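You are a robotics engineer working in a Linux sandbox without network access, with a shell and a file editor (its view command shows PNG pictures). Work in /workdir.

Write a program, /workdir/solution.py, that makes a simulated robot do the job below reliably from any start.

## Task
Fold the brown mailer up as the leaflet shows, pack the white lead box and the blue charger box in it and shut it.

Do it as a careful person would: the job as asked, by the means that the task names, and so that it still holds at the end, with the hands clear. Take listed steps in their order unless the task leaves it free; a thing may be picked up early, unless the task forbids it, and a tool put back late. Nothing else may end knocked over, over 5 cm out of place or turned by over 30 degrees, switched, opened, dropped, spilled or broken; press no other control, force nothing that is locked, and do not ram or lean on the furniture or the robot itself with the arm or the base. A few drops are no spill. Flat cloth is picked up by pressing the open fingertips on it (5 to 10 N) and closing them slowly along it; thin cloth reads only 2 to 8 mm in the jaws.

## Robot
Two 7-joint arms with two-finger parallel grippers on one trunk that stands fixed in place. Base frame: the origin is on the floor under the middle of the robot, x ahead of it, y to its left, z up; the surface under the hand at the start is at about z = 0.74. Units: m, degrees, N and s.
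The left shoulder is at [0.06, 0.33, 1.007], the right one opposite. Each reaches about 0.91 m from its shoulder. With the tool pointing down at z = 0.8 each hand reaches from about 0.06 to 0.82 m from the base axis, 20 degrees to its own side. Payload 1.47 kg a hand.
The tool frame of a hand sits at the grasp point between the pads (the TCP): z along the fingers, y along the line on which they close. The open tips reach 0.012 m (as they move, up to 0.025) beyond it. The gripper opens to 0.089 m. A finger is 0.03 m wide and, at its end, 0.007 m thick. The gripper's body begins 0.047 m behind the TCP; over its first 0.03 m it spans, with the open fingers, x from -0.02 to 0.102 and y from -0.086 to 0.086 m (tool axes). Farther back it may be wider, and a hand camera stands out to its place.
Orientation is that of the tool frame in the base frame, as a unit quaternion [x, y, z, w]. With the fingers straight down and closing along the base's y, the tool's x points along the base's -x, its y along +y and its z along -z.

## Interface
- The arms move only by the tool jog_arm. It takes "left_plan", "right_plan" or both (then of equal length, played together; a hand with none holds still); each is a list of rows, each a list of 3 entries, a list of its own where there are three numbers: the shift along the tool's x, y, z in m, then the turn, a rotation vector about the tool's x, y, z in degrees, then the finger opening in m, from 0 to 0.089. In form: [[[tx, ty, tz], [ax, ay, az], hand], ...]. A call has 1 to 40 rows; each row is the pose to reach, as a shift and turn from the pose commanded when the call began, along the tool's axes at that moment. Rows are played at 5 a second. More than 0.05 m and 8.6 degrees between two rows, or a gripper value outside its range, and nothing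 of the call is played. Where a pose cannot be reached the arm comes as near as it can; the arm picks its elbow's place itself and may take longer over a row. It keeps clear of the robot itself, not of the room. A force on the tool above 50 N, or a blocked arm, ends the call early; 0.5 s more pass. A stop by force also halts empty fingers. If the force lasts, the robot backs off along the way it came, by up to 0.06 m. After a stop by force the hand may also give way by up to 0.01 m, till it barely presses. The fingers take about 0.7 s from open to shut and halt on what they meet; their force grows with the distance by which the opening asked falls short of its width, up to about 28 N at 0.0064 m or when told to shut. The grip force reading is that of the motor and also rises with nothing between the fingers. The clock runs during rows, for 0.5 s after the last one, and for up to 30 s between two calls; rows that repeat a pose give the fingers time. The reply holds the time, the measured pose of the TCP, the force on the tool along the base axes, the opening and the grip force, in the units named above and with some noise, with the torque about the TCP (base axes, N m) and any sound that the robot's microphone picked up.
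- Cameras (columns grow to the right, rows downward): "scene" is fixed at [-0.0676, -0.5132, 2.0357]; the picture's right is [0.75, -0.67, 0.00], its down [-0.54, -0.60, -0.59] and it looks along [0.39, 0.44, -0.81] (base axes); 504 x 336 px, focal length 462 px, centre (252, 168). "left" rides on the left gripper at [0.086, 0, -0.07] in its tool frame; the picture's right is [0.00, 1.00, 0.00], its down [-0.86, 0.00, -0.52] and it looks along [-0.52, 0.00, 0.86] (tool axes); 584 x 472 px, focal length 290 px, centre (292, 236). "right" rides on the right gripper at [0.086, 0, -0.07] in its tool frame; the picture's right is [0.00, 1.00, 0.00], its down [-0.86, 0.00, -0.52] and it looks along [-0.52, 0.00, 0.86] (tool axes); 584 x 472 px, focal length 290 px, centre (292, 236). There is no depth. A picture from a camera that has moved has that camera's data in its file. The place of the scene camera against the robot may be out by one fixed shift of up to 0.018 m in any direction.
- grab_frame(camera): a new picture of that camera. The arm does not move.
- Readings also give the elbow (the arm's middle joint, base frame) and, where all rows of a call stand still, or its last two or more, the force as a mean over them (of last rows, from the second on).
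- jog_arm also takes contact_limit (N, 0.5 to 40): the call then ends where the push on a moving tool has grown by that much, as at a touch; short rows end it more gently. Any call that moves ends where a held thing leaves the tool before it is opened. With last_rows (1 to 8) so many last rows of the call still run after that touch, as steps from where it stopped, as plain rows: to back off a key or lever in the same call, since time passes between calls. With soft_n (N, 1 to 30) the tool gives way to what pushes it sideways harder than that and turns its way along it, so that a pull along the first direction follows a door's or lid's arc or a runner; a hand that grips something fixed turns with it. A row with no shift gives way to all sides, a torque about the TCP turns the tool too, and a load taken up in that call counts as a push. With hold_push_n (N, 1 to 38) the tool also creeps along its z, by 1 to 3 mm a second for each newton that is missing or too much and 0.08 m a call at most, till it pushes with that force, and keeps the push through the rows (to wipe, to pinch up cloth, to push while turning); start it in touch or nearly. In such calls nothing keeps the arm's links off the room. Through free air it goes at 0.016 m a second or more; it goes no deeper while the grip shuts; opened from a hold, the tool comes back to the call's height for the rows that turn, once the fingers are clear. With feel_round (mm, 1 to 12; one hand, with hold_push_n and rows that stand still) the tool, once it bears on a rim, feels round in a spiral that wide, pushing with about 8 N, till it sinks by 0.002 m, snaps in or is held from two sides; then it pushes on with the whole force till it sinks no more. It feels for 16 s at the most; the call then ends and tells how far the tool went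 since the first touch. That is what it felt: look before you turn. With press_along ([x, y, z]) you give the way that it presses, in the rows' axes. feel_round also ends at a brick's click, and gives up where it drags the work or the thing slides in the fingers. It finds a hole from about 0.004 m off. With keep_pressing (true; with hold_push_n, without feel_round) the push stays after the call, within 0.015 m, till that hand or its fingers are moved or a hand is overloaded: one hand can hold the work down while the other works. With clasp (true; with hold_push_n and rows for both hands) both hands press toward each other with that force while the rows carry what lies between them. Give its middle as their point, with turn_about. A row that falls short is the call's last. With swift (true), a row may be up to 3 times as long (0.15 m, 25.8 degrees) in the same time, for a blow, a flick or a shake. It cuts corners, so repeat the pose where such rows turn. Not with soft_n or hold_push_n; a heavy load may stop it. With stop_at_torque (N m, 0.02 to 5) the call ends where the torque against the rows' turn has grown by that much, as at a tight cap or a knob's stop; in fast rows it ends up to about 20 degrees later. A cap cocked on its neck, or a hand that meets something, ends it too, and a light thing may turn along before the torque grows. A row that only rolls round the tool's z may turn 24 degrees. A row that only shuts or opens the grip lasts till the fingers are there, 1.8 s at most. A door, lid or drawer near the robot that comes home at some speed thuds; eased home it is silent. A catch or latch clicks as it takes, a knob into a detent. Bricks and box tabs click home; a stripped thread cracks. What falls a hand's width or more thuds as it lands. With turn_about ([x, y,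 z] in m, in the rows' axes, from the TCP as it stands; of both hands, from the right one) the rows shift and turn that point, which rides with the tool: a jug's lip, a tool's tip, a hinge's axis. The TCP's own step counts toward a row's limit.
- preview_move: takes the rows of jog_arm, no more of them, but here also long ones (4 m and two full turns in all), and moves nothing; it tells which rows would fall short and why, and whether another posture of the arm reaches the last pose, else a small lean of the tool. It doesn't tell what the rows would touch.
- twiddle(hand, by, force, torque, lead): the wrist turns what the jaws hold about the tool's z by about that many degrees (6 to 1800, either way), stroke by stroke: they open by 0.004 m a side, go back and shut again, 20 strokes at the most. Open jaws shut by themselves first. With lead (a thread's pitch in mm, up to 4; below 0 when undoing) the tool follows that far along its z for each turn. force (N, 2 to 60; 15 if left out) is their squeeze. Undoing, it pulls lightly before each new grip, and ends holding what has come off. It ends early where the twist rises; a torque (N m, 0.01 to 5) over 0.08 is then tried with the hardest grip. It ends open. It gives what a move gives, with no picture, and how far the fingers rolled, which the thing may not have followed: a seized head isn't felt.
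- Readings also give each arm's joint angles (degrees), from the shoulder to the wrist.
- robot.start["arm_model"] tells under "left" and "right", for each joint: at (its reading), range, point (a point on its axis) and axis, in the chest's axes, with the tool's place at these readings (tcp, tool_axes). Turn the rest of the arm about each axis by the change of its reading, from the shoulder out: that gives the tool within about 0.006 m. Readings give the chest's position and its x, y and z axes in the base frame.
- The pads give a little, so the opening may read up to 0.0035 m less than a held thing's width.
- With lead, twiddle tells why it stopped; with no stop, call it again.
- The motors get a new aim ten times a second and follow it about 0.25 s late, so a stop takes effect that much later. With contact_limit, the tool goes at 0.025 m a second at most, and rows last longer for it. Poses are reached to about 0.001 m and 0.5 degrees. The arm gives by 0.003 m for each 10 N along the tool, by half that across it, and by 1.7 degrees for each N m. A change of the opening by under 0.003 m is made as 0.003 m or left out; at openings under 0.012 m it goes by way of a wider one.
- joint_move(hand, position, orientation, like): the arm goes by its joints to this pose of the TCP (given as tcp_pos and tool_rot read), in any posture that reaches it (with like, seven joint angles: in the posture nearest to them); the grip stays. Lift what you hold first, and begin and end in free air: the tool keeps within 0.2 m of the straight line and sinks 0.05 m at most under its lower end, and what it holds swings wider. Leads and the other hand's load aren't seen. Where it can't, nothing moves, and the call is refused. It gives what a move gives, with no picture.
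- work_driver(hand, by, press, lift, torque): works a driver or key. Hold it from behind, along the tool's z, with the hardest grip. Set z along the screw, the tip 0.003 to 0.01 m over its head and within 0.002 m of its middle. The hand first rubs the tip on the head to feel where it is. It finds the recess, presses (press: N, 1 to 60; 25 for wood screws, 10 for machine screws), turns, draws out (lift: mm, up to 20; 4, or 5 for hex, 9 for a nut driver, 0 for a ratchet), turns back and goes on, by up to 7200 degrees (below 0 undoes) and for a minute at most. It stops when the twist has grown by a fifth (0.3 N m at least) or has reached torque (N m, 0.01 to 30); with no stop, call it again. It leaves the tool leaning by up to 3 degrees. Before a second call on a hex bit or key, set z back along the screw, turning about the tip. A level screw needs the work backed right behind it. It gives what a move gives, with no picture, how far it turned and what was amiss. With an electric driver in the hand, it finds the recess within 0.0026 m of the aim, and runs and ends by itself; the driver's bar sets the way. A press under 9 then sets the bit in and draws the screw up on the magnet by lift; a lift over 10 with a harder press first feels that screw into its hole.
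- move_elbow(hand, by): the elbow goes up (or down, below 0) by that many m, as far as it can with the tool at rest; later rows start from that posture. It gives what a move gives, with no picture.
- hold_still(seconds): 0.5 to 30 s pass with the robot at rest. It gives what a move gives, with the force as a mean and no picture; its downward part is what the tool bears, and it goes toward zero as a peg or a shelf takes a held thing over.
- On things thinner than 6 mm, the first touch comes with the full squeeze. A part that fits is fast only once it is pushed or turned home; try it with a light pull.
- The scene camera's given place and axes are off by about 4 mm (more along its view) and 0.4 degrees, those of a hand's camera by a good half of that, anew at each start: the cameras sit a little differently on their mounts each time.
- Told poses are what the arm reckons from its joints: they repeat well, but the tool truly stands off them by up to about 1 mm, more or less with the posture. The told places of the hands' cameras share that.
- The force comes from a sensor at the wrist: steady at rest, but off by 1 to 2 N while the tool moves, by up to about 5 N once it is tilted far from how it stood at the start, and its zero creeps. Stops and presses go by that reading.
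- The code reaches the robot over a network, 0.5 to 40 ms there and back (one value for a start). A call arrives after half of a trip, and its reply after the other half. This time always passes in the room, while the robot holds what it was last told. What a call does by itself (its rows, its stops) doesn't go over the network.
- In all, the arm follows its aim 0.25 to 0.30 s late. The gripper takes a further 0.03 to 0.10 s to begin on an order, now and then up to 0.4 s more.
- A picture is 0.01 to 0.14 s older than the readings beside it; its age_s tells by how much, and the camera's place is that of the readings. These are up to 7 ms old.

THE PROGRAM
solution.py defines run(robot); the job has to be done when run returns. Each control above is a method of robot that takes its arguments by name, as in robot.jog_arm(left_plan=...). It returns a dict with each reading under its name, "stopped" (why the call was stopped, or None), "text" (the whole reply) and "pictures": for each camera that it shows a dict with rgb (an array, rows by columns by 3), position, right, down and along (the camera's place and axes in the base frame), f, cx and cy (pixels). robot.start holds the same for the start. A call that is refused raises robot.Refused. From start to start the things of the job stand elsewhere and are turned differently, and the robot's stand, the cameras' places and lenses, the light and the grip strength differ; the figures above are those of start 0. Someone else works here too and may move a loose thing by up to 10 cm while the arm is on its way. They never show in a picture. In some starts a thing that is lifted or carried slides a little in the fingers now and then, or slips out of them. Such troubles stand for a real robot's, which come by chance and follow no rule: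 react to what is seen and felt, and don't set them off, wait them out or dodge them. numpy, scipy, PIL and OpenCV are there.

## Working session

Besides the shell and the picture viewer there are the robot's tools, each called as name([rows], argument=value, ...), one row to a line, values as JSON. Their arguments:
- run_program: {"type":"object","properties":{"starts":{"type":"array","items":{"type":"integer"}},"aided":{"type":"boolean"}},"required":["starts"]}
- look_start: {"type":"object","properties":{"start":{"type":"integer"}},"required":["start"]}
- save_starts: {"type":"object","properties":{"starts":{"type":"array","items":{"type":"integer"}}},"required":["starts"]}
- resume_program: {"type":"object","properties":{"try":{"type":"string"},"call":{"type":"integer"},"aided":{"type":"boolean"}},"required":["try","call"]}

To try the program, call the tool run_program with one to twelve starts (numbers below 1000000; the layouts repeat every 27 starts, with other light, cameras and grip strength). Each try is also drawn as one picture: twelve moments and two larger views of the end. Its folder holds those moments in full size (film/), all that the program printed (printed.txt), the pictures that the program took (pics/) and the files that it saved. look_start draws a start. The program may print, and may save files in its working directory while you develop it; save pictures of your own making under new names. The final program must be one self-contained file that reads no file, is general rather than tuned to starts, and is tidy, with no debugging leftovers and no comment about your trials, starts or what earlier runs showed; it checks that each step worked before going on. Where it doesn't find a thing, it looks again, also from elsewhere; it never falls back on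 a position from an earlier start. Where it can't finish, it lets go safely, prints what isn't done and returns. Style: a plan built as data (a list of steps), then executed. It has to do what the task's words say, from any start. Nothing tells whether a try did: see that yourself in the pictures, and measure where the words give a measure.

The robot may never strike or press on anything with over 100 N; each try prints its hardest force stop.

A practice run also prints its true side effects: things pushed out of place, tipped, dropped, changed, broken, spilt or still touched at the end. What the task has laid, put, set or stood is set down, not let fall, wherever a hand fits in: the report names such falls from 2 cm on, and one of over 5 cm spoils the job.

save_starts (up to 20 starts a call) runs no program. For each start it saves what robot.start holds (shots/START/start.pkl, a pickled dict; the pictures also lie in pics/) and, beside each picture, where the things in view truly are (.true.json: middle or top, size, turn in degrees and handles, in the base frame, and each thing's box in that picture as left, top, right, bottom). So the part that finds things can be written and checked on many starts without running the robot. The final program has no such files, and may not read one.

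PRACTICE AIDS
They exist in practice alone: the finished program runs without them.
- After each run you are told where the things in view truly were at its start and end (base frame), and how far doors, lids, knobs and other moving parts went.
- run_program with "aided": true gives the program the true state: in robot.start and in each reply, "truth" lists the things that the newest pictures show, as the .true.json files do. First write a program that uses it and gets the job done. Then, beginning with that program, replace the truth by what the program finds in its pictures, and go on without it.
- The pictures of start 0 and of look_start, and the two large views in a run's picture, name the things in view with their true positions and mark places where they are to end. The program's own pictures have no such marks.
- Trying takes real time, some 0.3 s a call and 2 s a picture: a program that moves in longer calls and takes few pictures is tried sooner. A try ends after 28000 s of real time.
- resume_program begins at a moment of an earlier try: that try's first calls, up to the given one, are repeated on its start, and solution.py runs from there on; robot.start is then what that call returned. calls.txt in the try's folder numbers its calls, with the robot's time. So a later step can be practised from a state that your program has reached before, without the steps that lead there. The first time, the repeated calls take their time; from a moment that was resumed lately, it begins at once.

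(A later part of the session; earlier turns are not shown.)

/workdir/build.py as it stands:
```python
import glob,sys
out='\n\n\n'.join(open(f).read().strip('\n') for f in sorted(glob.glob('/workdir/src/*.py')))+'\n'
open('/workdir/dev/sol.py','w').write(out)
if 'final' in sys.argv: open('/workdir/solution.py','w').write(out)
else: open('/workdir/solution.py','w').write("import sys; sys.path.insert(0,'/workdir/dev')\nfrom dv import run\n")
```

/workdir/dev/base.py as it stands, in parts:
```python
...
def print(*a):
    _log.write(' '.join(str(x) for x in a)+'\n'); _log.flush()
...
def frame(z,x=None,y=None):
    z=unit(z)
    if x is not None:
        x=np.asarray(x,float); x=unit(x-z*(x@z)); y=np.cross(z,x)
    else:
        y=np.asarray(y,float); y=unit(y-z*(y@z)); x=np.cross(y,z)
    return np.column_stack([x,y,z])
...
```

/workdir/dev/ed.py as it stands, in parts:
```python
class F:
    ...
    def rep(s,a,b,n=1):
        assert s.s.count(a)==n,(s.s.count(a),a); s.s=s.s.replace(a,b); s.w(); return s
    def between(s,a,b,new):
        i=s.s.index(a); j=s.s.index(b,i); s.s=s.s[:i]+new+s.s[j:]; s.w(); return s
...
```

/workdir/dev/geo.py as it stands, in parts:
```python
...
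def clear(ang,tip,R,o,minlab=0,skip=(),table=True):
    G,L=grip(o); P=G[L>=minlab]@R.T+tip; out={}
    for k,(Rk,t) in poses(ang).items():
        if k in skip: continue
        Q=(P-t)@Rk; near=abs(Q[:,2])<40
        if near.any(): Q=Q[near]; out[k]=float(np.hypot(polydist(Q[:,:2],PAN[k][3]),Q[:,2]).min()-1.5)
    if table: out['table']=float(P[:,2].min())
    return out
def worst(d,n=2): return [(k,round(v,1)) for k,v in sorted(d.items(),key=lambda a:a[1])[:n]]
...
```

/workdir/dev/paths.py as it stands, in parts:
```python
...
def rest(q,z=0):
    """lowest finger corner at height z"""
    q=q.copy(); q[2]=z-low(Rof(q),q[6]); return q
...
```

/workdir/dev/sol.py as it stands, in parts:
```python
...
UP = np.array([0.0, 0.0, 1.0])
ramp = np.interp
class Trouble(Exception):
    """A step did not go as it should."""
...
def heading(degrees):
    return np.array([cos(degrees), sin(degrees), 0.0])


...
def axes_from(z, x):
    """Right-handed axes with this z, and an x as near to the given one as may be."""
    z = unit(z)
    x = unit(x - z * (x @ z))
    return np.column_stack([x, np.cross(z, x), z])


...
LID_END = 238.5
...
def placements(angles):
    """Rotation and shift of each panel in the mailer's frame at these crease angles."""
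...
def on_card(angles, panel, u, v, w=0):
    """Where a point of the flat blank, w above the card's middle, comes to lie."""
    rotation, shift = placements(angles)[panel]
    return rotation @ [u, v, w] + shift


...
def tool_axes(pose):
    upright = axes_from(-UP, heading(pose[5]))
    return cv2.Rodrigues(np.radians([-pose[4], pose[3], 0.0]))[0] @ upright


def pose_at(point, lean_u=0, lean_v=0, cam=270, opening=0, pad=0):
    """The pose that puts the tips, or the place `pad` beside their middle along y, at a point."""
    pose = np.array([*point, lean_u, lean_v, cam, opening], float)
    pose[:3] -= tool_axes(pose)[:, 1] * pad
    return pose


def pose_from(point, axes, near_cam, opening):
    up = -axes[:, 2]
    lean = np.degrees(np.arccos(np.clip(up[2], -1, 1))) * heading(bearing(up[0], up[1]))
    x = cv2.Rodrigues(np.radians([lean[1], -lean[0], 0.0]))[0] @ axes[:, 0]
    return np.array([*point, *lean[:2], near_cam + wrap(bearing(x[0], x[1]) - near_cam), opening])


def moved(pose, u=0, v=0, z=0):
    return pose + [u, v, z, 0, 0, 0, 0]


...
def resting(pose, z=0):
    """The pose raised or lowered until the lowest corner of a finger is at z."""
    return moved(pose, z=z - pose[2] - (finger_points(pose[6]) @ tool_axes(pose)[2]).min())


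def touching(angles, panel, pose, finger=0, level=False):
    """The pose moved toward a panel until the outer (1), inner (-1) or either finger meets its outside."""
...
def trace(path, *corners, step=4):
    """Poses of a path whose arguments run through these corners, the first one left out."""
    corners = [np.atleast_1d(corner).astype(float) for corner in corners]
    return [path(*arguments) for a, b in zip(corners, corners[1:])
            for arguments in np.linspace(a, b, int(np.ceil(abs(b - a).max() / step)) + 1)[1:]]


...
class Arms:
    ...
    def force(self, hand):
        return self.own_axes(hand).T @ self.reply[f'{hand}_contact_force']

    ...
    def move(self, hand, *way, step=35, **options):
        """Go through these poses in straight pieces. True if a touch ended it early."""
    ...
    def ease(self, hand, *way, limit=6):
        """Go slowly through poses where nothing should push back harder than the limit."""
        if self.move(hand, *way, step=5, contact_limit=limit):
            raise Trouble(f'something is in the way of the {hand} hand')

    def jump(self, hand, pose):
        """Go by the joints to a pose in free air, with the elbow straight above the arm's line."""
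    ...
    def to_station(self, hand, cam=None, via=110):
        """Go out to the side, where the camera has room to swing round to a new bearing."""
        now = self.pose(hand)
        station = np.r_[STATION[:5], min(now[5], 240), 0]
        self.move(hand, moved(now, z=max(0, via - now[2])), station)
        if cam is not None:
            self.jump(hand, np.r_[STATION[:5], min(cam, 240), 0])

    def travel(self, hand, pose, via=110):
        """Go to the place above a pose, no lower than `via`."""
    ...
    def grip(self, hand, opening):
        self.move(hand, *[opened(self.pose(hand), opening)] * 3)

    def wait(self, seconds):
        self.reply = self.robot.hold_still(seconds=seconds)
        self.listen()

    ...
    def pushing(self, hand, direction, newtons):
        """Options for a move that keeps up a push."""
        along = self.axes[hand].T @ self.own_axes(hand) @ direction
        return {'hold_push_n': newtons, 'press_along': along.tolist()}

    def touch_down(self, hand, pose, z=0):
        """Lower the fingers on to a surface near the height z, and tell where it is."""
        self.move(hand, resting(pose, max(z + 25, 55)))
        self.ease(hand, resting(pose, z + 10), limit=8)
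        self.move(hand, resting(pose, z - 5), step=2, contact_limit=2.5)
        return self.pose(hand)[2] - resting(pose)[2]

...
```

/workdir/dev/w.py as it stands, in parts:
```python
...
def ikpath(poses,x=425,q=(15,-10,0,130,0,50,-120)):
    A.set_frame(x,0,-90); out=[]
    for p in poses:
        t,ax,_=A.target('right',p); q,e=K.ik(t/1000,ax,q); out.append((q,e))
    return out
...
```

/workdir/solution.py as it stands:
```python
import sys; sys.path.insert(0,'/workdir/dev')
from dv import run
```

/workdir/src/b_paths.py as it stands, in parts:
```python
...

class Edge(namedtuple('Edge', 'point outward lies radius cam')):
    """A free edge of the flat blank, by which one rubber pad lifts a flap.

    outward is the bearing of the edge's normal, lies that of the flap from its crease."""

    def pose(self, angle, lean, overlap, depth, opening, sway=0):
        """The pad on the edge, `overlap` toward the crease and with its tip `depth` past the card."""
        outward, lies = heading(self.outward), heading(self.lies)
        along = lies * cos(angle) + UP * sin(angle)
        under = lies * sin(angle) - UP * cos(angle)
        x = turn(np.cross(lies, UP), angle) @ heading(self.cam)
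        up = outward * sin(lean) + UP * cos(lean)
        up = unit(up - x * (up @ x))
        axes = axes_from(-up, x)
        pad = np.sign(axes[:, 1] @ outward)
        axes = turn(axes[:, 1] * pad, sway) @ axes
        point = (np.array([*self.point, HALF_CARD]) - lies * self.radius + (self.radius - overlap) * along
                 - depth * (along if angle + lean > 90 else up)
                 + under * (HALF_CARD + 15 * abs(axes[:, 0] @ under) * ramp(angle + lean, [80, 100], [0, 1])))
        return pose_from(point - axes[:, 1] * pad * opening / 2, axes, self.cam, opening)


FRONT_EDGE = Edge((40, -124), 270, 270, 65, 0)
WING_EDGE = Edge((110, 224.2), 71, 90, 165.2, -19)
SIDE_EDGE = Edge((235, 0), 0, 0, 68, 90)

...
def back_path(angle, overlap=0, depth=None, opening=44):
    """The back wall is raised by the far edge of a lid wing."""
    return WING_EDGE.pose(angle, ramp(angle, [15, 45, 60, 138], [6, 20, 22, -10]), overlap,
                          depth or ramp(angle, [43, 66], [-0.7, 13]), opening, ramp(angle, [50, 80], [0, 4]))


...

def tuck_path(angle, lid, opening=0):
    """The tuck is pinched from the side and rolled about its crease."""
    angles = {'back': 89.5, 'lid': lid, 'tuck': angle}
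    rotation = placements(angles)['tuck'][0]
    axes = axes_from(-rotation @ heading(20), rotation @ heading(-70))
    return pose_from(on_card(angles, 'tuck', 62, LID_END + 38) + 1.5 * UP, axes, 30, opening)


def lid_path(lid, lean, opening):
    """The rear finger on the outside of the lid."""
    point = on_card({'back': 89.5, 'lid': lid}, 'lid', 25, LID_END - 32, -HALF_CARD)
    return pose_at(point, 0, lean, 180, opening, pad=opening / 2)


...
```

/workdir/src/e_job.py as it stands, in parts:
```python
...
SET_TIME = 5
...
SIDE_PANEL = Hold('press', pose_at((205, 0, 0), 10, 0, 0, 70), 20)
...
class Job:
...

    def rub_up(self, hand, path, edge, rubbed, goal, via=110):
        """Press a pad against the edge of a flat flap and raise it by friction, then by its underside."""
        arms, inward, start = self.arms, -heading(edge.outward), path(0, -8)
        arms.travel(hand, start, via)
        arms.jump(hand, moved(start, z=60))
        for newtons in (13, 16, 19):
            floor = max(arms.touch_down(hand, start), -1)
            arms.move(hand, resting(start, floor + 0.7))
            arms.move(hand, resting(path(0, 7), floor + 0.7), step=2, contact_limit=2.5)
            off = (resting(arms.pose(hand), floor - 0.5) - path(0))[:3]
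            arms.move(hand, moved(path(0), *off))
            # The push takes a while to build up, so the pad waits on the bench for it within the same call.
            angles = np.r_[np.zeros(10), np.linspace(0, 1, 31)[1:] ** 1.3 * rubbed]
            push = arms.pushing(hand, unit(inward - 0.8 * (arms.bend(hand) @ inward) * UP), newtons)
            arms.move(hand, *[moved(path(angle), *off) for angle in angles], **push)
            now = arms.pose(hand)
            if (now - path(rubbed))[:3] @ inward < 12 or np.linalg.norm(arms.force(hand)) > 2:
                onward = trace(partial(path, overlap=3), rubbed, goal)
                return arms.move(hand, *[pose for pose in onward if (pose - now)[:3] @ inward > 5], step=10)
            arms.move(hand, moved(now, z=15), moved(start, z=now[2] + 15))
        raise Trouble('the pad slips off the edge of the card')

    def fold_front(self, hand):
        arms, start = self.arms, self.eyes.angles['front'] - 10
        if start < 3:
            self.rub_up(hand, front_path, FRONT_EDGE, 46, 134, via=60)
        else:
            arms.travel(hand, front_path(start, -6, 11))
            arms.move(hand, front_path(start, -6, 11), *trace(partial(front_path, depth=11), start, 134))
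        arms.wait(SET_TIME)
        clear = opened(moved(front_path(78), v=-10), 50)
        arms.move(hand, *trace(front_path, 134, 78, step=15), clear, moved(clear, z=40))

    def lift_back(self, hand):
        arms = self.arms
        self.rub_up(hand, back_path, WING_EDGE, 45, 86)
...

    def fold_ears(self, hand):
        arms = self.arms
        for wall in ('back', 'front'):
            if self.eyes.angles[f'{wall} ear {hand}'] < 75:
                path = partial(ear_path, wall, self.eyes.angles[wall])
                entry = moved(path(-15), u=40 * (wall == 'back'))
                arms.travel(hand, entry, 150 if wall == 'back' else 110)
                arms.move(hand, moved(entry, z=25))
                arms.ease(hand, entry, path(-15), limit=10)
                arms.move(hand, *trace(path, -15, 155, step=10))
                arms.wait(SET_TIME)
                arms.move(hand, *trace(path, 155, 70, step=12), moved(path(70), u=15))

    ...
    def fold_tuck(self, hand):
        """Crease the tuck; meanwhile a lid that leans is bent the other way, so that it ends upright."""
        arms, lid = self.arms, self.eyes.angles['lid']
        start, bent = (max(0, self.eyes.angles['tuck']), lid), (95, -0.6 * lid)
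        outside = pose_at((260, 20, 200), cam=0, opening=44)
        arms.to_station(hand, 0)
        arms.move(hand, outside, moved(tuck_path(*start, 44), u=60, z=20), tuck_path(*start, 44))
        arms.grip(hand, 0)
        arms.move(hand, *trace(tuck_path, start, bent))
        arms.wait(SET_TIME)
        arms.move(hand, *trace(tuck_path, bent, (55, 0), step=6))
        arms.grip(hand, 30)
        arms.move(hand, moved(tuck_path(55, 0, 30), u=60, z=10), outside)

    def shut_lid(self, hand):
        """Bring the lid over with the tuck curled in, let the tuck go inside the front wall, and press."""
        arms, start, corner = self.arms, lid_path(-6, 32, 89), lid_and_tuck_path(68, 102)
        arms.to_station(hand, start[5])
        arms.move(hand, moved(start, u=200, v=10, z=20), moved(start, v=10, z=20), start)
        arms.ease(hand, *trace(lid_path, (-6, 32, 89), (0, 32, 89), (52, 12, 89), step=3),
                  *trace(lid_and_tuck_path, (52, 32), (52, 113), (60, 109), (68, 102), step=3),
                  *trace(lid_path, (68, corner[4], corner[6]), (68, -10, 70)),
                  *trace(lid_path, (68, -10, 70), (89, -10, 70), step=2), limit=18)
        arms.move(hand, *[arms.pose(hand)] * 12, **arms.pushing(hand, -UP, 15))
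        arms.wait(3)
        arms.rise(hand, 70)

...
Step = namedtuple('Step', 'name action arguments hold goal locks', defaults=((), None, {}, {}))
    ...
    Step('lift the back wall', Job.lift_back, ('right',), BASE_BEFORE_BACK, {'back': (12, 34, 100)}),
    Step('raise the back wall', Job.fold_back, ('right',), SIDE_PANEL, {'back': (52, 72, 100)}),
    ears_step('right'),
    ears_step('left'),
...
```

```bash
cd /workdir && cat dev/w.py dev/geo.py dev/ed.py | head -150; sed -n 1,60p dev/kin.py
```

```text
import sys; sys.path.insert(0,'/workdir/dev')
import pickle, geo, kin, sol
from sol import *
np.set_printoptions(precision=0,suppress=True,linewidth=200)
start=pickle.load(open('/workdir/shots/0/start.pkl','rb'))
class R: pass
R.start=start; A=Arms(R); K=kin.Kin(start,'right')
G={'front':89,'back':89.5,**{k+s:90 for k in('fear','bear','outer','top','inner') for s in 'LR'}}
def other(pose):
    M=np.diag([-1,1,1.]); return (M@pose[:3],M@tool_axes(pose)*[1,-1,1],10)
def ikpath(poses,x=425,q=(15,-10,0,130,0,50,-120)):
    A.set_frame(x,0,-90); out=[]
    for p in poses:
        t,ax,_=A.target('right',p); q,e=K.ik(t/1000,ax,q); out.append((q,e))
    return out
def report(path,angles,lid=lambda a:0):
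    Q=ikpath([path(a) for a in np.arange(-20,166,5)])
    for a in angles:
        p=path(a); ang={'back':89.5,'lid':lid(a),'wing right':a}
        rot,sh=placements(ang)['wing right']; P=(geo.grip(0)[0]@tool_axes(p).T+p[:3]-sh)@rot
        ov=(distance_to(PANELS['wing right'].outline,P)<.5)&(P[:,2]<15); c=P[ov][P[ov][:,2]>P[ov][:,2].max()-1].mean(0)
        g={**G,'lid':lid(a),'wingR':a,'wingL':92}
        q,e=Q[int((a+20)/5)]
        print(a,p[:6],'c',c[:2]-[87.5,123.3],'%.1f r%.2f'%(c[2],(c[1]-123.3)/(c[0]-87.5)*cos(a)),geo.worst(geo.clear(g,p[:3],tool_axes(p),0,skip=['wingR'])),geo.worst({'w':geo.clear(g,p[:3],tool_axes(p),0,2).get('wingR',99)}),'hh%.0f'%geo.hh((p[:3],tool_axes(p),0),other(WALL.pose)),q,'BAD' if e>1e-3 else '')
if __name__=='__main__':
    print(K.rng.T)
    report(wing_path,[0,30,60,90,120,150,163],lambda a:ramp(a, [0, 20, 60, 100, 130], [0, 7, 7, 0, -8]))
    lid=lambda a:ramp(a,[0,30,90,150],[0,3,0,-4])
    def new(angle):
        angles={'back':89.5,'lid':lid(angle),'wing right':angle}; at=[0,30,60,90,120,150,165]
        pose=pose_at(on_card(angles,'wing right',87.5+36,123.3+27,-8),ramp(angle,at,[30,35,35,30,25,15,8]),ramp(angle,at,[22,10,-8,-22,-30,-38,-42]),ramp(angle,at,[240,233,225,225,230,240,245]))
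        return touching(angles,'wing right',pose)
    print(); report(new,[0,30,60,90,120,150,163],lid)
import numpy as np,cv2
from scipy.spatial.transform import Rotation as Rot
def unit(v):
    v=np.asarray(v,float); return v/np.linalg.norm(v)
def rot(axis,deg): return Rot.from_rotvec(unit(axis)*np.radians(deg)).as_matrix()
def frame(z,x=None,y=None):
    z=unit(z)
    if x is not None:
        x=np.asarray(x,float); x=unit(x-z*(x@z)); y=np.cross(z,x)
    else:
        y=np.asarray(y,float); y=unit(y-z*(y@z)); x=np.cross(y,z)
    return np.column_stack([x,y,z])
def sind(a): return np.sin(np.radians(a))
def cosd(a): return np.cos(np.radians(a))
def tiplen(o): return 0.012+np.sqrt(0.055**2-(o/2-0.009)**2)-0.04204
def rect(a,b,c,d): return [(a,c),(b,c),(b,d),(a,d)]
PAN={'base':(None,None,None,rect(-98,98,-59,59)),
 'front':('base',(0,-59),(-1,0),rect(-95.3,95.3,-124,-59)),
 'back':('base',(0,59),(1,0),rect(-95.3,95.3,59,123.3)),
 'lid':('back',(0,123.3),(1,0),rect(-88,88,123.3,238.5)),
 'tuck':('lid',(0,238.5),(1,0),[(-83,238.5),(83,238.5),(83,276),(77,290),(62,297),(-62,297),(-77,290),(-83,276)])}
for n,g in (('L',-1),('R',1)):
    m=lambda P:[(g*a,b) for a,b in P]
    PAN['fear'+n]=('front',(g*95.3,0),(0,-g),m([(95.3,-62),(147,-62),(151,-66),(151,-107),(128,-121.5),(95.3,-121.5)]))
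    PAN['bear'+n]=('back',(g*95.3,0),(0,-g),m([(95.3,62),(147,62),(151,66),(151,107),(128,121),(95.3,121)]))
    PAN['outer'+n]=('base',(g*98,0),(0,-g),m(rect(98,163.5,-61,61)))
    PAN['top'+n]=('outer'+n,(g*163.5,0),(0,-g),m(rect(163.5,170.5,-57,57)))
    PAN['inner'+n]=('top'+n,(g*170.5,0),(0,-g),m([(170.5,-57),(235,-54),(235,54),(170.5,57)]))
    PAN['wing'+n]=('lid',(g*87.5,0),(0,-g),m([(87.5,125),(100,127),(120,140),(135,158),(145,174),(145,212),(87.5,232)]))
def poses(ang):
    T={}
    for k,(par,piv,ax,poly) in PAN.items():
        if par is None: T[k]=(np.eye(3),np.array([0,0,1.5])); continue
        R,t=T[par]; r=rot([*ax,0],ang.get(k,0)); p=np.array([*piv,0.])
        T[k]=(R@r,t+R@(p-r@p))
    return T
def pt(ang,k,u,v,w=0):
    R,t=poses(ang)[k]; return R@[u,v,w]+t
def boxpts(lo,hi,d=5):
    g=[np.linspace(a,b,max(2,int(np.ceil((b-a)/d))+1)) for a,b in zip(lo,hi)]
    P=np.stack(np.meshgrid(*g,indexing='ij'),-1); m=np.ones(P.shape[:3],bool); m[1:-1,1:-1,1:-1]=False
    return P[m]
_c={}
def grip(o):
    """points (mm) in tool axes from the middle of the tips; label 0 tip,1 finger,2 rest"""
    o=round(o)
    if o in _c: return _c[o]
    tl=tiplen(o/1000)*1000; h=o/2; A=[];L=[]
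    def add(P,l,sym=False):
        A.append(P);L.append(np.full(len(P),l))
        if sym: add(P*[1,-1,1],l)
    add(boxpts((-15,h,-12),(15,h+6,0),3),0,1); add(boxpts((-15,h,-42),(15,h+12.5,-12),4),1,1)
    def bar(a,b,r,xw):
        for t in np.linspace(0,1,9):
            c=np.array(a)*(1-t)+np.array(b)*t; add(boxpts((-xw,c[0]-r,c[1]-r),(xw,c[0]+r,c[1]+r),8),2,1)
    bar((h+9,-44),(h+22,-58),4.5,13); bar((h+9,-46),(20,-76-tl),4,15)
    k=np.interp(o,[0,45,89],[46,68,82]),np.interp(o,[0,45,89],[-38,-48,-66])-tl
    bar((h+24,-59),k,4,8); bar(k,(35,-91-tl),4,8)
    th=np.linspace(0,2*np.pi,40,endpoint=False); sq=lambda c:np.sign(c)*abs(c)**.5
    for z in np.arange(-43,-151,-6):
        f=(-43-z)/107; e=.5+.4*f
        add(np.c_[(25+12*f)*np.sign(np.cos(th))*abs(np.cos(th))**e,(50-8*f)*np.sign(np.sin(th))*abs(np.sin(th))**e,th*0+z-tl],2)
    add(boxpts((-22,-46,-44-tl),(22,46,-43-tl),7),2)
    for z in np.arange(-156,-290,-10): add(np.c_[40*np.cos(th),40*np.sin(th),th*0+z-tl],2)
    add(boxpts((-57,-17,-116-tl),(-33,17,-78-tl),8),2)
    add(boxpts((-12,-14,-12),(12,14,12),6)@rot([0,1,0],-31).T+[92,0,-80-tl],2)
    add(np.linspace([37,0,-120-tl],[85,0,-88-tl],10),2)
    _c[o]=(np.vstack(A),np.concatenate(L)); return _c[o]
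def polydist(P2,poly):
    a=np.array(poly,float); b=np.roll(a,-1,0); d=b-a
    r=P2[:,None]-a; t=np.clip((r*d).sum(-1)/(d*d).sum(-1),0,1)
    D=np.linalg.norm(r-t[...,None]*d,axis=-1).min(1); c=d[:,0]*r[...,1]-d[:,1]*r[...,0]
    return np.where((c>=0).all(1)|(c<=0).all(1),0,D)
def clear(ang,tip,R,o,minlab=0,skip=(),table=True):
    G,L=grip(o); P=G[L>=minlab]@R.T+tip; out={}
    for k,(Rk,t) in poses(ang).items():
        if k in skip: continue
        Q=(P-t)@Rk; near=abs(Q[:,2])<40
        if near.any(): Q=Q[near]; out[k]=float(np.hypot(polydist(Q[:,:2],PAN[k][3]),Q[:,2]).min()-1.5)
    if table: out['table']=float(P[:,2].min())
    return out
def worst(d,n=2): return [(k,round(v,1)) for k,v in sorted(d.items(),key=lambda a:a[1])[:n]]
def hh(a,b):
    from scipy.spatial import cKDTree
    P=grip(a[2])[0]@a[1].T+a[0]; Q=grip(b[2])[0]@b[1].T+b[0]
    return float(cKDTree(P).query(Q)[0].min())
def draw(ang,hands,views=((0,90),(0,0),(90,0)),S=420,k=.8):
    ims=[]
    for az,el in views:
        V=rot([1,0,0],-(90-el))@rot([0,0,1],-az); im=np.full((S,S,3),255,'u1')
        pr=lambda P:((P-[0,20,90])@V.T*[k,-k,1])[:,:2]+S/2
        for n,(R,t) in poses(ang).items():
            P=np.c_[PAN[n][3],np.zeros(len(PAN[n][3]))]@R.T+t; cv2.polylines(im,[pr(P).astype('i4')],1,(0,100,160),1)
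        for (tip,R,o),c in zip(hands,((200,0,0),(0,140,0))):
            for x,y in pr(grip(o)[0]@R.T+tip).astype(int):
                if 0<=x<S and 0<=y<S: im[y,x]=c
        ims.append(im)
    return np.hstack(ims)
def tool(az,lean,camaz):
    """body leans by 'lean' toward azimuth az (deg from +u), camera toward azimuth camaz"""
    R=frame([0,0,-1],x=[cosd(camaz),sind(camaz),0]); return rot([-sind(az),cosd(az),0],lean)@R
def low(R,o):
    G,L=grip(o); return (G[L<2]@R.T)[:,2].min()
class F:
    def __init__(s,p): s.p='/workdir/'+p; s.s=open(s.p).read()
    def rep(s,a,b,n=1):
        assert s.s.count(a)==n,(s.s.count(a),a); s.s=s.s.replace(a,b); s.w(); return s
    def between(s,a,b,new):
        i=s.s.index(a); j=s.s.index(b,i); s.s=s.s[:i]+new+s.s[j:]; s.w(); return s
    def w(s): open(s.p,'w').write(s.s)
import numpy as np,pickle
from scipy.spatial.transform import Rotation as Rot
from scipy.optimize import least_squares
class Kin:
    def __init__(s,start,h):
        m=start['arm_model'][h]; s.q0=np.array(m['at']); s.rng=np.array(m['range']); s.pt=np.array(m['point']); s.ax=np.array(m['axis']); s.ax/=np.linalg.norm(s.ax,axis=1)[:,None]
        s.tcp=np.array(m['tcp']); s.R0=np.array(m['tool_axes']).T; s.c=np.array(start['chest position'])
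    def fk(s,q,all=False):
        R=np.eye(3); t=np.zeros(3); pts=[];axs=[]
        for i in range(7):
            pts.append(R@s.pt[i]+t+s.c); axs.append(R@s.ax[i])
            Ri=Rot.from_rotvec(s.ax[i]*np.radians(q[i]-s.q0[i])).as_matrix()
            t=t+R@(s.pt[i]-Ri@s.pt[i]); R=R@Ri
        if all: return R@s.tcp+t+s.c,R@s.R0,np.array(pts),np.array(axs)
        return R@s.tcp+t+s.c,R@s.R0
    def ik(s,p,R,q,n=60,w=0.0,qref=None):
        q=np.array(q,float)
        for _ in range(n):
            pp,RR,pts,axs=s.fk(q,True)
            e=np.r_[p-pp,0.3*Rot.from_matrix(R@RR.T).as_rotvec()]
            if np.linalg.norm(e)<1e-4 and _>5: break
            J=np.vstack([np.cross(axs,pp-pts).T,0.3*axs.T])
            Jp=J.T@np.linalg.inv(J@J.T+1e-4*np.eye(6))
            dq=Jp@e
            if qref is not None: dq+=(np.eye(7)-Jp@J)@np.radians(qref-q)*w
            dq*=min(1,0.3/max(1e-9,np.abs(dq).max()))
            q=np.clip(q+np.degrees(dq),s.rng[:,0]+2,s.rng[:,1]-2)
        return q,np.linalg.norm(e)
```

```bash
cd /workdir && cat > dev/t5.py <<'E'
from w import *
for cam,u in ((0,0),(90,0),(60,0)):
    def path(a):
        ang={'back':a}
        return touching(ang,'back',pose_at(on_card(ang,'back',u,59+50,-8),0,ramp(a,[45,90,135],[42,28,0]),cam),level=True)
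    print(cam)
    As=np.arange(40,136,5); Q=ikpath([path(a) for a in As],435,(35,0,0,135,0,45,125-cam))
    for a,(q,e) in list(zip(As,Q))[::3]:
        p=path(a); out=[]
        for lid in (max(0,min(26,75-a)),26):
            g={'front':75,'back':max(a,45),'lid':lid}
            out.append(geo.worst(geo.clear(g,p[:3],tool_axes(p),0,skip=['back']),1))
        pts=K.fk(q,True)[2]*1000
        print(a,p[:6],out,q,'BAD' if e>1e-3 else '',A.frame.T@(pts[5]-A.origin),A.frame.T@(pts[3]-A.origin))
E
cd dev && python3 t5.py
```

```text
0
40 [  0. 115.  28.   0.  42.   0.] [[('lid', -1.5)], [('lid', -1.5)]] [ 20.  75.  17.  32.   3. 110. 121.] BAD [ 58. 212. 273.] [ 212. -103.  294.]
55 [  0. 101.  38.   0.  39.   0.] [[('lid', -1.5)], [('lid', -1.2)]] [ 21.  74.  21.  32.  -0. 109. 123.] BAD [ 48. 207. 289.] [ 209. -105.  301.]
70 [ 0. 86. 46.  0. 34.  0.] [[('lid', -1.4)], [('lid', 0.5)]] [ 19.  64.  20.  49.  -0.  99. 123.]  [ 41. 186. 306.] [ 220. -112.  353.]
85 [ 0. 70. 51.  0. 30.  0.] [[('lid', -1.5)], [('lid', -0.2)]] [ 17.  52.  21.  68.  -0.  87. 124.]  [ 42. 149. 318.] [ 235. -130.  407.]
100 [ 0. 57. 52.  0. 22.  0.] [[('lid', -1.3)], [('lid', 1.8)]] [ 17.  42.  21.  85.  -2.  74. 125.]  [ 44. 100. 327.] [ 246. -159.  453.]
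115 [ 0. 43. 50.  0. 12.  0.] [[('lid', 0.5)], [('lid', 3.4)]] [ 18.  32.  21. 100.  -4.  60. 129.]  [ 47.  44. 328.] [ 252. -192.  488.]
130 [ 0. 30. 45.  0.  3.  0.] [[('lid', 3.5)], [('lid', 5.1)]] [ 20.  25.  20. 113.  -9.  46. 134.]  [ 53.  -9. 319.] [ 255. -223.  511.]
90
40 [  0. 119.  28.   0.  42.  90.] [[('lid', 5.9)], [('lid', 5.9)]] [ 20.  75.  17.  32.   3. 110.  31.] BAD [ 59. 212. 273.] [ 213. -103.  294.]
55 [  0. 105.  38.   0.  39.  90.] [[('lid', 0.4)], [('lid', 0.8)]] [ 21.  74.  20.  32.  -0. 109.  33.] BAD [ 50. 207. 289.] [ 209. -105.  301.]
70 [ 0. 92. 46.  0. 34. 90.] [[('tuck', -1.3)], [('lid', 2.0)]] [ 20.  66.  20.  45.  -1. 101.  33.]  [ 41. 192. 306.] [ 217. -110.  342.]
85 [ 0. 78. 51.  0. 30. 90.] [[('lid', 3.0)], [('lid', 3.0)]] [17. 54. 21. 64. -1. 89. 34.]  [ 42. 157. 318.] [ 233. -127.  399.]
100 [ 0. 65. 52.  0. 22. 90.] [[('lid', 3.7)], [('lid', 3.7)]] [17. 43. 21. 82. -2. 75. 35.]  [ 44. 107. 327.] [ 244. -154.  447.]
115 [ 0. 51. 50.  0. 12. 90.] [[('lid', 4.4)], [('lid', 4.4)]] [17. 33. 21. 98. -5. 61. 38.]  [ 47.  51. 328.] [ 252. -188.  484.]
130 [ 0. 39. 45.  0.  3. 90.] [[('lid', 5.1)], [('lid', 5.1)]] [ 20.  26.  19. 111.  -9.  47.  44.]  [ 53.  -1. 319.] [ 254. -218.  508.]
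60
40 [  0. 125.  28.   0.  42.  60.] [[('lid', 11.1)], [('lid', 11.1)]] [ 20.  75.  17.  32.   3. 110.  61.] BAD [ 62. 213. 273.] [ 213. -102.  294.]
55 [  0. 109.  38.   0.  39.  60.] [[('lid', 2.4)], [('lid', 3.0)]] [ 20.  74.  20.  32.  -0. 109.  63.] BAD [ 51. 208. 289.] [ 210. -105.  301.]
70 [ 0. 93. 46.  0. 34. 60.] [[('tuck', -1.5)], [('lid', 1.7)]] [ 20.  66.  20.  44.  -1. 101.  63.]  [ 41. 193. 306.] [ 216. -110.  340.]
85 [ 0. 79. 51.  0. 30. 60.] [[('lid', 2.0)], [('lid', 2.8)]] [17. 54. 21. 64. -1. 89. 64.]  [ 42. 158. 318.] [ 232. -126.  398.]
100 [ 0. 65. 52.  0. 22. 60.] [[('lid', 3.6)], [('lid', 3.6)]] [17. 43. 21. 82. -2. 75. 65.]  [ 44. 108. 327.] [ 244. -154.  447.]
115 [ 0. 52. 50.  0. 12. 60.] [[('lid', 4.3)], [('lid', 4.3)]] [18. 34. 21. 98. -5. 61. 68.]  [ 47.  52. 328.] [ 251. -187.  484.]
130 [ 0. 40. 45.  0.  3. 60.] [[('lid', 5.0)], [('lid', 5.0)]] [ 20.  26.  19. 111.  -9.  47.  74.]  [ 53.  -0. 319.] [ 254. -217.  508.]
```

```bash
cd /workdir && cat > dev/e1.py <<'E'
from ed import F
b=F('src/b_paths.py')
b.between('def tuck_path','def lid_path','''def pinch_from_side(angles, panel, u, v, opening):
    rotation = placements(angles)[panel][0]
    axes = axes_from(-rotation @ heading(20), rotation @ heading(-70))
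    return pose_from(on_card(angles, panel, u, v) + 1.5 * UP, axes, 30, opening)


def back_and_lid_path(back, lid, opening=0):
    """A wing is pinched from the side, which sets the angles of both the back wall and the lid."""
    return pinch_from_side({'back': back, 'lid': lid}, 'lid', 112, 184, opening)


def tuck_path(tuck, lid, opening=0):
    """The tuck is pinched from the side and rolled about its crease."""
    return pinch_from_side({'back': 89.5, 'lid': lid, 'tuck': tuck}, 'tuck', 62, LID_END + 38, opening)


''')
b.rep("depth or ramp(angle, [43, 66], [-0.7, 13])","depth or ramp(angle, [43, 66, 80], [-0.7, 13, 22])")
e=F('src/e_job.py')
e.between('    def rub_up','    def fold_front','''    def rub_up(self, hand, path, edge, rubbed, goal, via=110):
        """Press a pad against the edge of a flat flap and raise it by friction, then by its underside."""
        arms, inward, start = self.arms, -heading(edge.outward), moved(path(0, -7), *edge.slant)
        arms.travel(hand, start, via)
        arms.jump(hand, moved(start, z=60))
        for newtons in (13, 16, 19):
            floor = max(arms.touch_down(hand, start), -0.5)
            pressed = resting(path(0, 2.5), floor - 1)
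            off = (pressed - path(0))[:3]
            arms.move(hand, resting(start, floor - 0.5))
            arms.move(hand, pressed, step=2)
            # The push takes a while to build up, so the pad waits on the bench for it within the same call.
            angles = np.r_[np.zeros(10), np.linspace(0, 1, 31)[1:] ** 1.3 * rubbed]
            arms.move(hand, *[moved(path(angle), *off) for angle in angles], **arms.pushing(hand, inward, newtons))
            now = arms.pose(hand)
            if (now - path(rubbed))[:3] @ inward < 12 or np.linalg.norm(arms.force(hand)) > 2:
                onward = trace(partial(path, overlap=3), rubbed, goal)
                return arms.move(hand, *[pose for pose in onward if (pose - now)[:3] @ inward > 5], step=10)
            arms.move(hand, moved(now, z=15), moved(start, z=now[2] + 15))
        raise Trouble('the pad slips off the edge of the card')

    def bend_pinched(self, hand, path, start, bent, rest):
        """Pinch a panel from the side, bend its creases from their start angles, and let go where they rest."""
        arms, outside = self.arms, pose_at((260, 20, 200), cam=0, opening=44)
        arms.to_station(hand, 0)
        arms.move(hand, outside, moved(path(*start, 44), u=60, z=20))
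        arms.ease(hand, path(*start, 44))
        arms.grip(hand, 0)
        arms.move(hand, *trace(path, start, bent))
        arms.wait(SET_TIME)
        arms.move(hand, *trace(path, bent, rest, step=6))
        arms.grip(hand, 30)
        arms.move(hand, moved(path(*rest, 30), u=60, z=10), outside)

''')
e.rep('''    def fold_ears(self''','''    def set_back(self, hand):
        """If the lid's crease gave way in place of the back wall's, bend both to where they belong."""
        back, lid = self.eyes.angles['back'], self.eyes.angles['lid']
        if back < 69 or lid > 6:
            self.bend_pinched(hand, back_and_lid_path, (back, lid), (134, -np.clip(lid, 0, 25)), (77, 0))

    def fold_ears(self''')
e.between('''        arms, lid = self.arms, self.eyes.angles['lid']
        start, bent''','    def shut_lid','''        tuck, lid = self.eyes.angles['tuck'], self.eyes.angles['lid']
        self.bend_pinched(hand, tuck_path, (max(0, tuck), lid), (95, -0.6 * lid), (55, 0))

''')
e.rep('''{'back': (52, 72, 100)}),
''','''{'back': (35, 72, 100)}),
    Step('set the back wall', Job.set_back, ('right',), SIDE_PANEL, {'back': (62, 76, 100)}),
''')
b=F('src/b_paths.py')
b.rep("'point outward lies radius cam'","'point outward lies radius cam slant'")
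b.rep('''lies that of the flap from its crease."""''','''lies that of the flap from its crease. The pad slides
    up to the edge from `slant` to one side, since it would jam on the bench going away from the shoulder."""''')
b.rep("270, 270, 65, 0)","270, 270, 65, 0, (-9, 0))").rep("165.2, -19)","165.2, -19, (0, 0))").rep("0, 0, 68, 90)","0, 0, 68, 90, (0, 3))")
E
cd dev && python3 e1.py && cd .. && python3 build.py && cat > dev/t5.py <<'E'
from w import *
for x in (375,435):
  for st in ((60,26),(45,40),(66,3)):
    P=[pose_at((260,20,200),cam=0,opening=44)]; a=moved(back_and_lid_path(*st,44),u=60,z=20)
    P+=list(np.linspace(P[0],a,10)); args=list(np.linspace(st,(134,-min(25,st[1])),13)); P+=[back_and_lid_path(*g) for g in args]
    Q=ikpath(P,x,(10,0,0,135,0,45,100))
    g={'front':75,'back':st[0],'lid':st[1]}
    print(x,st,'approach',min(geo.worst(geo.clear(g,p[:3],tool_axes(p),44),1)[0][::-1] for p in P[:11]))
    for g,p,(q,e) in list(zip(args,P[11:],Q[11:]))[::4]:
        print(' ',g,p[:6],geo.worst(geo.clear({'front':75,'back':g[0],'lid':g[1]},p[:3],tool_axes(p),0,skip=['wingR']),2),q,'BAD' if e>1e-3 else '')
print(K.rng.T)
E
cd dev && python3 t5.py
```

```text
375 (60, 26) approach (29.4, 'wingR')
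  [60. 26.] [112.  95. 119.  70.   2.  -3.] [('lid', 17.4), ('tuck', 44.1)] [ 18.  19. -22. 132.  80.  81.  34.] 
  [85.  9.] [112.  61. 128.  70.  -2.   3.] [('lid', 17.4), ('tuck', 44.1)] [ 19.  11. -22. 142.  81.  77.  25.] 
  [109.  -8.] [112.  26. 123.  70.  -5.   8.] [('lid', 17.4), ('tuck', 44.2)] [ 20.   5. -22. 150.  84.  73.  14.] 
  [134. -25.] [112.  -5. 107.  71.  -8.  13.] [('lid', 17.4), ('table', 40.7)] [ 20.   3. -22. 157.  88.  72.   1.] 
375 (45, 40) approach (29.2, 'wingR')
  [45. 40.] [112. 110. 109.  70.   2.  -4.] [('lid', 17.4), ('table', 43.1)] [ 16.  23. -20. 128.  80.  81.  35.] 
  [75. 18.] [112.  73. 126.  70.  -1.   2.] [('lid', 17.4), ('tuck', 44.1)] [ 17.  13. -20. 139.  81.  77.  27.] 
  [104.  -3.] [112.  31. 125.  70.  -5.   8.] [('lid', 17.4), ('tuck', 44.2)] [ 18.   5. -20. 149.  83.  73.  15.] 
  [134. -25.] [112.  -5. 107.  71.  -8.  13.] [('lid', 17.4), ('table', 40.7)] [ 18.   3. -20. 157.  88.  72.   1.] 
375 (66, 3) approach (25.3, 'wingR')
  [66.  3.] [112. 107. 118.  71.   9. -15.] [('lid', 17.4), ('tuck', 44.2)] [ 13.  25. -17. 124.  75.  85.  53.] 
  [89.  1.] [112.  61. 128.  70.   0.  -0.] [('lid', 17.4), ('tuck', 44.1)] [ 14.  11. -17. 140.  79.  77.  30.] 
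  [111.  -1.] [112.  15. 120.  71.  -9.  14.] [('lid', 17.4), ('tuck', 44.2)] [ 15.   2. -17. 155.  87.  72.   3.] 
  [134.  -3.] [112. -25.  95.  73. -17.  29.] [('lid', 17.4), ('fearR', 28.6)] [ 14.   4. -18. 164.  97.  74. -30.] 
435 (60, 26) approach (29.4, 'wingR')
  [60. 26.] [112.  95. 119.  70.   2.  -3.] [('lid', 17.4), ('tuck', 44.1)] [  6.  26.  -9. 120.  78.  79.  39.] 
  [85.  9.] [112.  61. 128.  70.  -2.   3.] [('lid', 17.4), ('tuck', 44.1)] [  6.  18.  -9. 130.  80.  76.  29.] 
  [109.  -8.] [112.  26. 123.  70.  -5.   8.] [('lid', 17.4), ('tuck', 44.2)] [  6.  13.  -9. 139.  83.  74.  18.] 
  [134. -25.] [112.  -5. 107.  71.  -8.  13.] [('lid', 17.4), ('table', 40.7)] [  6.  11.  -8. 146.  87.  72.   4.] 
435 (45, 40) approach (29.2, 'wingR')
  [45. 40.] [112. 110. 109.  70.   2.  -4.] [('lid', 17.4), ('table', 43.1)] [  4.  30.  -7. 116.  77.  79.  41.] 
  [75. 18.] [112.  73. 126.  70.  -1.   2.] [('lid', 17.4), ('tuck', 44.1)] [  4.  20.  -7. 127.  79.  76.  31.] 
  [104.  -3.] [112.  31. 125.  70.  -5.   8.] [('lid', 17.4), ('tuck', 44.2)] [  5.  13.  -7. 138.  83.  73.  19.] 
  [134. -25.] [112.  -5. 107.  71.  -8.  13.] [('lid', 17.4), ('table', 40.7)] [  5.  11.  -7. 146.  87.  72.   4.] 
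435 (66, 3) approach (25.3, 'wingR')
  [66.  3.] [112. 107. 118.  71.   9. -15.] [('lid', 17.4), ('tuck', 44.2)] [  2.  32.  -6. 111.  73.  84.  59.] 
  [89.  1.] [112.  61. 128.  70.   0.  -0.] [('lid', 17.4), ('tuck', 44.1)] [  3.  19.  -6. 128.  78.  76.  34.] 
  [111.  -1.] [112.  15. 120.  71.  -9.  14.] [('lid', 17.4), ('tuck', 44.2)] [  3.  11.  -5. 143.  87.  72.   6.] 
  [134.  -3.] [112. -25.  95.  73. -17.  29.] [('lid', 17.4), ('fearR', 28.6)] [  2.  11.  -5. 154.  96.  74. -27.] 
[[-175. -116. -175.   -3. -175.  -95. -175.]
 [ 175.  118.  175.  181.  175.  178.  175.]]
```

```bash
cd /workdir && sed -i 's/-np.clip(lid, 0, 25)/-np.clip(lid, 8, 25)/' src/e_job.py && python3 build.py
```

```text
(no output)
```

run_program(starts=[4,5], aided=true)

```text
start 4: the program ran to its end; ended at 964 s after 449 calls; force stops 1, the hardest at 50 N; side effects: none; picture: runs/081_start4/film.png
truly, at the start (base frame, m): brown mailer middle [0.456, 0.027, 0.741], turned -82.0 degrees; white lead box middle [0.549, 0.334, 0.749], turned 73.0 degrees; brown mailer inside top [0.46, 0.027, 0.743], turned -82.0 degrees; blue charger box middle [0.518, -0.284, 0.751], turned -81.0 degrees; brown mailer left inner wall middle [0.429, 0.227, 0.741], turned to 0.0 degrees (shut 90.0, open 0.0); brown mailer left wall top middle [0.434, 0.192, 0.741], turned to 0.0 degrees (shut 90.0, open 0.0); brown mailer left outer wall middle [0.438, 0.156, 0.741], turned to -0.0 degrees (shut 90.0, open 0.0); brown mailer left back ear middle [0.529, 0.159, 0.741], turned to 0.0 degrees (shut 90.0, open 0.0); brown mailer right inner wall middle [0.484, -0.174, 0.741], turned to 0.0 degrees (shut 90.0, open 0.0); brown mailer right wall top middle [0.479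, -0.139, 0.741], turned to 0.0 degrees (shut 90.0, open 0.0); brown mailer right front ear middle [0.384, -0.106, 0.741], turned to -0.0 degrees (shut 90.0, open 0.0); brown mailer right outer wall middle [0.474, -0.103, 0.741], turned to -0.0 degrees (shut 90.0, open 0.0); brown mailer left lid wing middle [0.622, 0.161, 0.741], turned to 0.0 degrees (shut 90.0, open 0.0); brown mailer left front ear middle [0.35, 0.134, 0.741], turned to -0.0 degrees (shut 90.0, open 0.0); brown mailer right back ear middle [0.562, -0.081, 0.741], turned to 0.0 degrees (shut 90.0, open 0.0); brown mailer front wall middle [0.366, 0.014, 0.741], turned to 0.0 degrees (shut 90.0, open 0.0)
truly, at the end (base frame, m): brown mailer middle [0.419, -0.001, 0.741], turned -92.0 degrees; white lead box middle [0.475, 0.325, 0.749], turned 0.0 degrees; brown mailer inside top [0.423, -0.001, 0.743], turned -92.0 degrees; blue charger box middle [0.475, -0.341, 0.751], turned 0.0 degrees; brown mailer right inner wall middle [0.412, -0.194, 0.764], turned to 44.0 degrees (shut 90.0, open 0.0); brown mailer left lid wing middle [0.489, 0.108, 0.864], turned to -0.0 degrees (shut 90.0, open 0.0); brown mailer right lid wing middle [0.481, -0.114, 0.864], turned to -0.6 degrees (shut 90.0, open 0.0); brown mailer right wall top middle [0.413, -0.168, 0.742], turned to -0.6 degrees (shut 90.0, open 0.0); brown mailer left wall top middle [0.422, 0.094, 0.807], turned to 84.2 degrees (shut 90.0, open 0.0); brown mailer right back ear middle [0.451, -0.107, 0.774], turned to 67.5 degrees (shut 90.0, open 0.0); brown mailer right front ear middle [0.381, -0.103, 0.773], turned to 72.1 degrees (shut 90.0, open 0.0); brown mailer right outer wall middle [0.414, -0.132, 0.742], turned to 0.1 degrees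 (shut 90.0, open 0.0); brown mailer left outer wall middle [0.422, 0.097, 0.774], turned to 89.6 degrees (shut 90.0, open 0.0); brown mailer left inner wall middle [0.422, 0.09, 0.775], turned to 95.1 degrees (shut 90.0, open 0.0); brown mailer left front ear middle [0.389, 0.095, 0.774], turned to 89.5 degrees (shut 90.0, open 0.0); brown mailer tuck flap middle [0.492, -0.004, 0.95], turned to -0.1 degrees (shut 90.0, open 0.0)
truly, parts that move: brown mailer left inner wall turns from 90 (shut) to 0 (open) degrees: 0 at the start, 0 to 133.7 on the way, 95.1 at the end; brown mailer left wall top turns from 90 (shut) to 0 (open) degrees: 0 at the start, -0.1 to 90.3 on the way, 84.2 at the end; brown mailer left outer wall turns from 90 (shut) to 0 (open) degrees: -0 at the start, -1.1 to 94.8 on the way, 89.6 at the end; brown mailer left back ear turns from 90 (shut) to 0 (open) degrees: 0 at the start, 0 to 143.2 on the way, 89.5 at the end; brown mailer right inner wall turns from 90 (shut) to 0 (open) degrees: 0 at the start, 0 to 56 on the way, 44 at the end; brown mailer right wall top turns from 90 (shut) to 0 (open) degrees: 0 at the start, -0.7 to 9.9 on the way, -0.6 at the end; brown mailer right front ear turns from 90 (shut) to 0 (open) degrees: -0 at the start, -0 to 148.5 on the way, 72.1 at the end; brown mailer right outer wall turns from 90 (shut) to 0 (open) degrees: -0 at the start, -0 to 3 on the way, 0.1 at the end
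Could not lift the back wall: the back crease stands at 11 degrees
Could not raise the left side: a hand met something hard
Could not raise the right side: the outer right crease stands at 11 degrees
Could not raise the right side: the outer right crease stands at 8 degrees
Could not raise the right side: the outer right crease stands at 8 degrees
Not done: raise the right side; roll the right inner wall in; pack the white lead box; make room behind it; pack the blue charger box; turn in the right wing; turn in the left wing; crease the tuck; shut the lid

start 5: the program ran to its end; ended at 913 s after 406 calls; force stops 1, the hardest at 50 N; side effects: none; picture: runs/081_start5/film.png
truly, at the start (base frame, m): brown mailer middle [0.373, 0.09, 0.741], turned -122.0 degrees; white lead box middle [0.482, 0.393, 0.749], turned -122.0 degrees; brown mailer inside top [0.376, 0.088, 0.743], turned -122.0 degrees; blue charger box middle [0.532, -0.279, 0.751], turned 45.0 degrees; brown mailer right lid wing middle [0.469, -0.1, 0.741], turned to 0.0 degrees (shut 90.0, open 0.0); brown mailer right back ear middle [0.386, -0.06, 0.741], turned to 0.0 degrees (shut 90.0, open 0.0); brown mailer lid middle [0.527, -0.005, 0.741], turned to -0.0 degrees (shut 90.0, open 0.0); brown mailer left inner wall middle [0.48, 0.262, 0.741], turned to 0.0 degrees (shut 90.0, open 0.0); brown mailer left wall top middle [0.461, 0.232, 0.741], turned to 0.0 degrees (shut 90.0, open 0.0); brown mailer back wall middle [0.451, 0.042, 0.741], turned to -0.0 degrees (shut 90.0, open 0.0); brown mailer tuck flap middle [0.6, -0.051, 0.741], turned to -0.0 degrees (shut 90.0, open 0.0); brown mailer right wall top middle [0.285, -0.051, 0.741], turned to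 -0.0 degrees (shut 90.0, open 0.0); brown mailer right outer wall middle [0.304, -0.021, 0.741], turned to -0.0 degrees (shut 90.0, open 0.0); brown mailer left outer wall middle [0.442, 0.202, 0.741], turned to -0.0 degrees (shut 90.0, open 0.0); brown mailer right inner wall middle [0.266, -0.081, 0.741], turned to 0.0 degrees (shut 90.0, open 0.0); brown mailer left front ear middle [0.36, 0.241, 0.741], turned to -0.0 degrees (shut 90.0, open 0.0)
truly, at the end (base frame, m): brown mailer middle [0.389, -0.004, 0.741], turned -91.0 degrees; white lead box middle [0.482, 0.393, 0.749], turned -122.0 degrees; brown mailer inside top [0.393, -0.004, 0.743], turned -91.0 degrees; blue charger box middle [0.439, -0.339, 0.751], turned 0.0 degrees; brown mailer right inner wall middle [0.386, -0.196, 0.771], turned to 43.3 degrees (shut 90.0, open 0.0); brown mailer left lid wing middle [0.456, 0.106, 0.864], turned to -0.0 degrees (shut 90.0, open 0.0); brown mailer right lid wing middle [0.453, -0.116, 0.864], turned to -0.1 degrees (shut 90.0, open 0.0); brown mailer right wall top middle [0.386, -0.171, 0.747], turned to -0.6 degrees (shut 90.0, open 0.0); brown mailer left wall top middle [0.39, 0.091, 0.807], turned to 85.2 degrees (shut 90.0, open 0.0); brown mailer right outer wall middle [0.387, -0.135, 0.744], turned to 4.9 degrees (shut 90.0, open 0.0); brown mailer left outer wall middle [0.39, 0.094, 0.774], turned to 89.6 degrees (shut 90.0, open 0.0); brown mailer right back ear middle [0.422, -0.106, 0.774], turned to 77.1 degrees (shut 90.0, open 0.0); brown mailer right front ear middle [0.353, -0.103, 0.774], turned to 80.7 degrees (shut 90.0, open 0.0); brown mailer left inner wall middle [0.39, 0.087, 0.775], turned to 94.2 degrees (shut 90.0, open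 0.0); brown mailer left front ear middle [0.356, 0.091, 0.774], turned to 89.5 degrees (shut 90.0, open 0.0); brown mailer tuck flap middle [0.461, -0.005, 0.95], turned to -0.0 degrees (shut 90.0, open 0.0)
truly, parts that move: brown mailer right lid wing turns from 90 (shut) to 0 (open) degrees: 0 at the start, -0.3 to 8.1 on the way, -0.1 at the end; brown mailer right back ear turns from 90 (shut) to 0 (open) degrees: 0 at the start, -0.5 to 145.1 on the way, 77.1 at the end; brown mailer lid turns from 90 (shut) to 0 (open) degrees: -0 at the start, -7.8 to 55.7 on the way, -2.2 at the end; brown mailer left inner wall turns from 90 (shut) to 0 (open) degrees: 0 at the start, 0 to 132.6 on the way, 94.2 at the end; brown mailer left wall top turns from 90 (shut) to 0 (open) degrees: 0 at the start, -0.1 to 90.7 on the way, 85.2 at the end; brown mailer back wall turns from 90 (shut) to 0 (open) degrees: -0 at the start, -0 to 87.9 on the way, 87.8 at the end; brown mailer tuck flap turns from 90 (shut) to 0 (open) degrees: -0 at the start, -0 to -0 on the way, -0 at the end; brown mailer right wall top turns from 90 (shut) to 0 (open) degrees: -0 at the start, -0.8 to 11.1 on the way, -0.6 at the end
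Could not set the back wall: the back crease stands at 62 degrees
Could not raise the left side: a hand met something hard
Could not raise the right side: the outer right crease stands at 11 degrees
Could not raise the right side: the outer right crease stands at 11 degrees
Could not raise the right side: the outer right crease stands at 11 degrees
Not done: raise the right side; roll the right inner wall in; pack the white lead box; make room behind it; pack the blue charger box; turn in the right wing; turn in the left wing; crease the tuck; shut the lid
```

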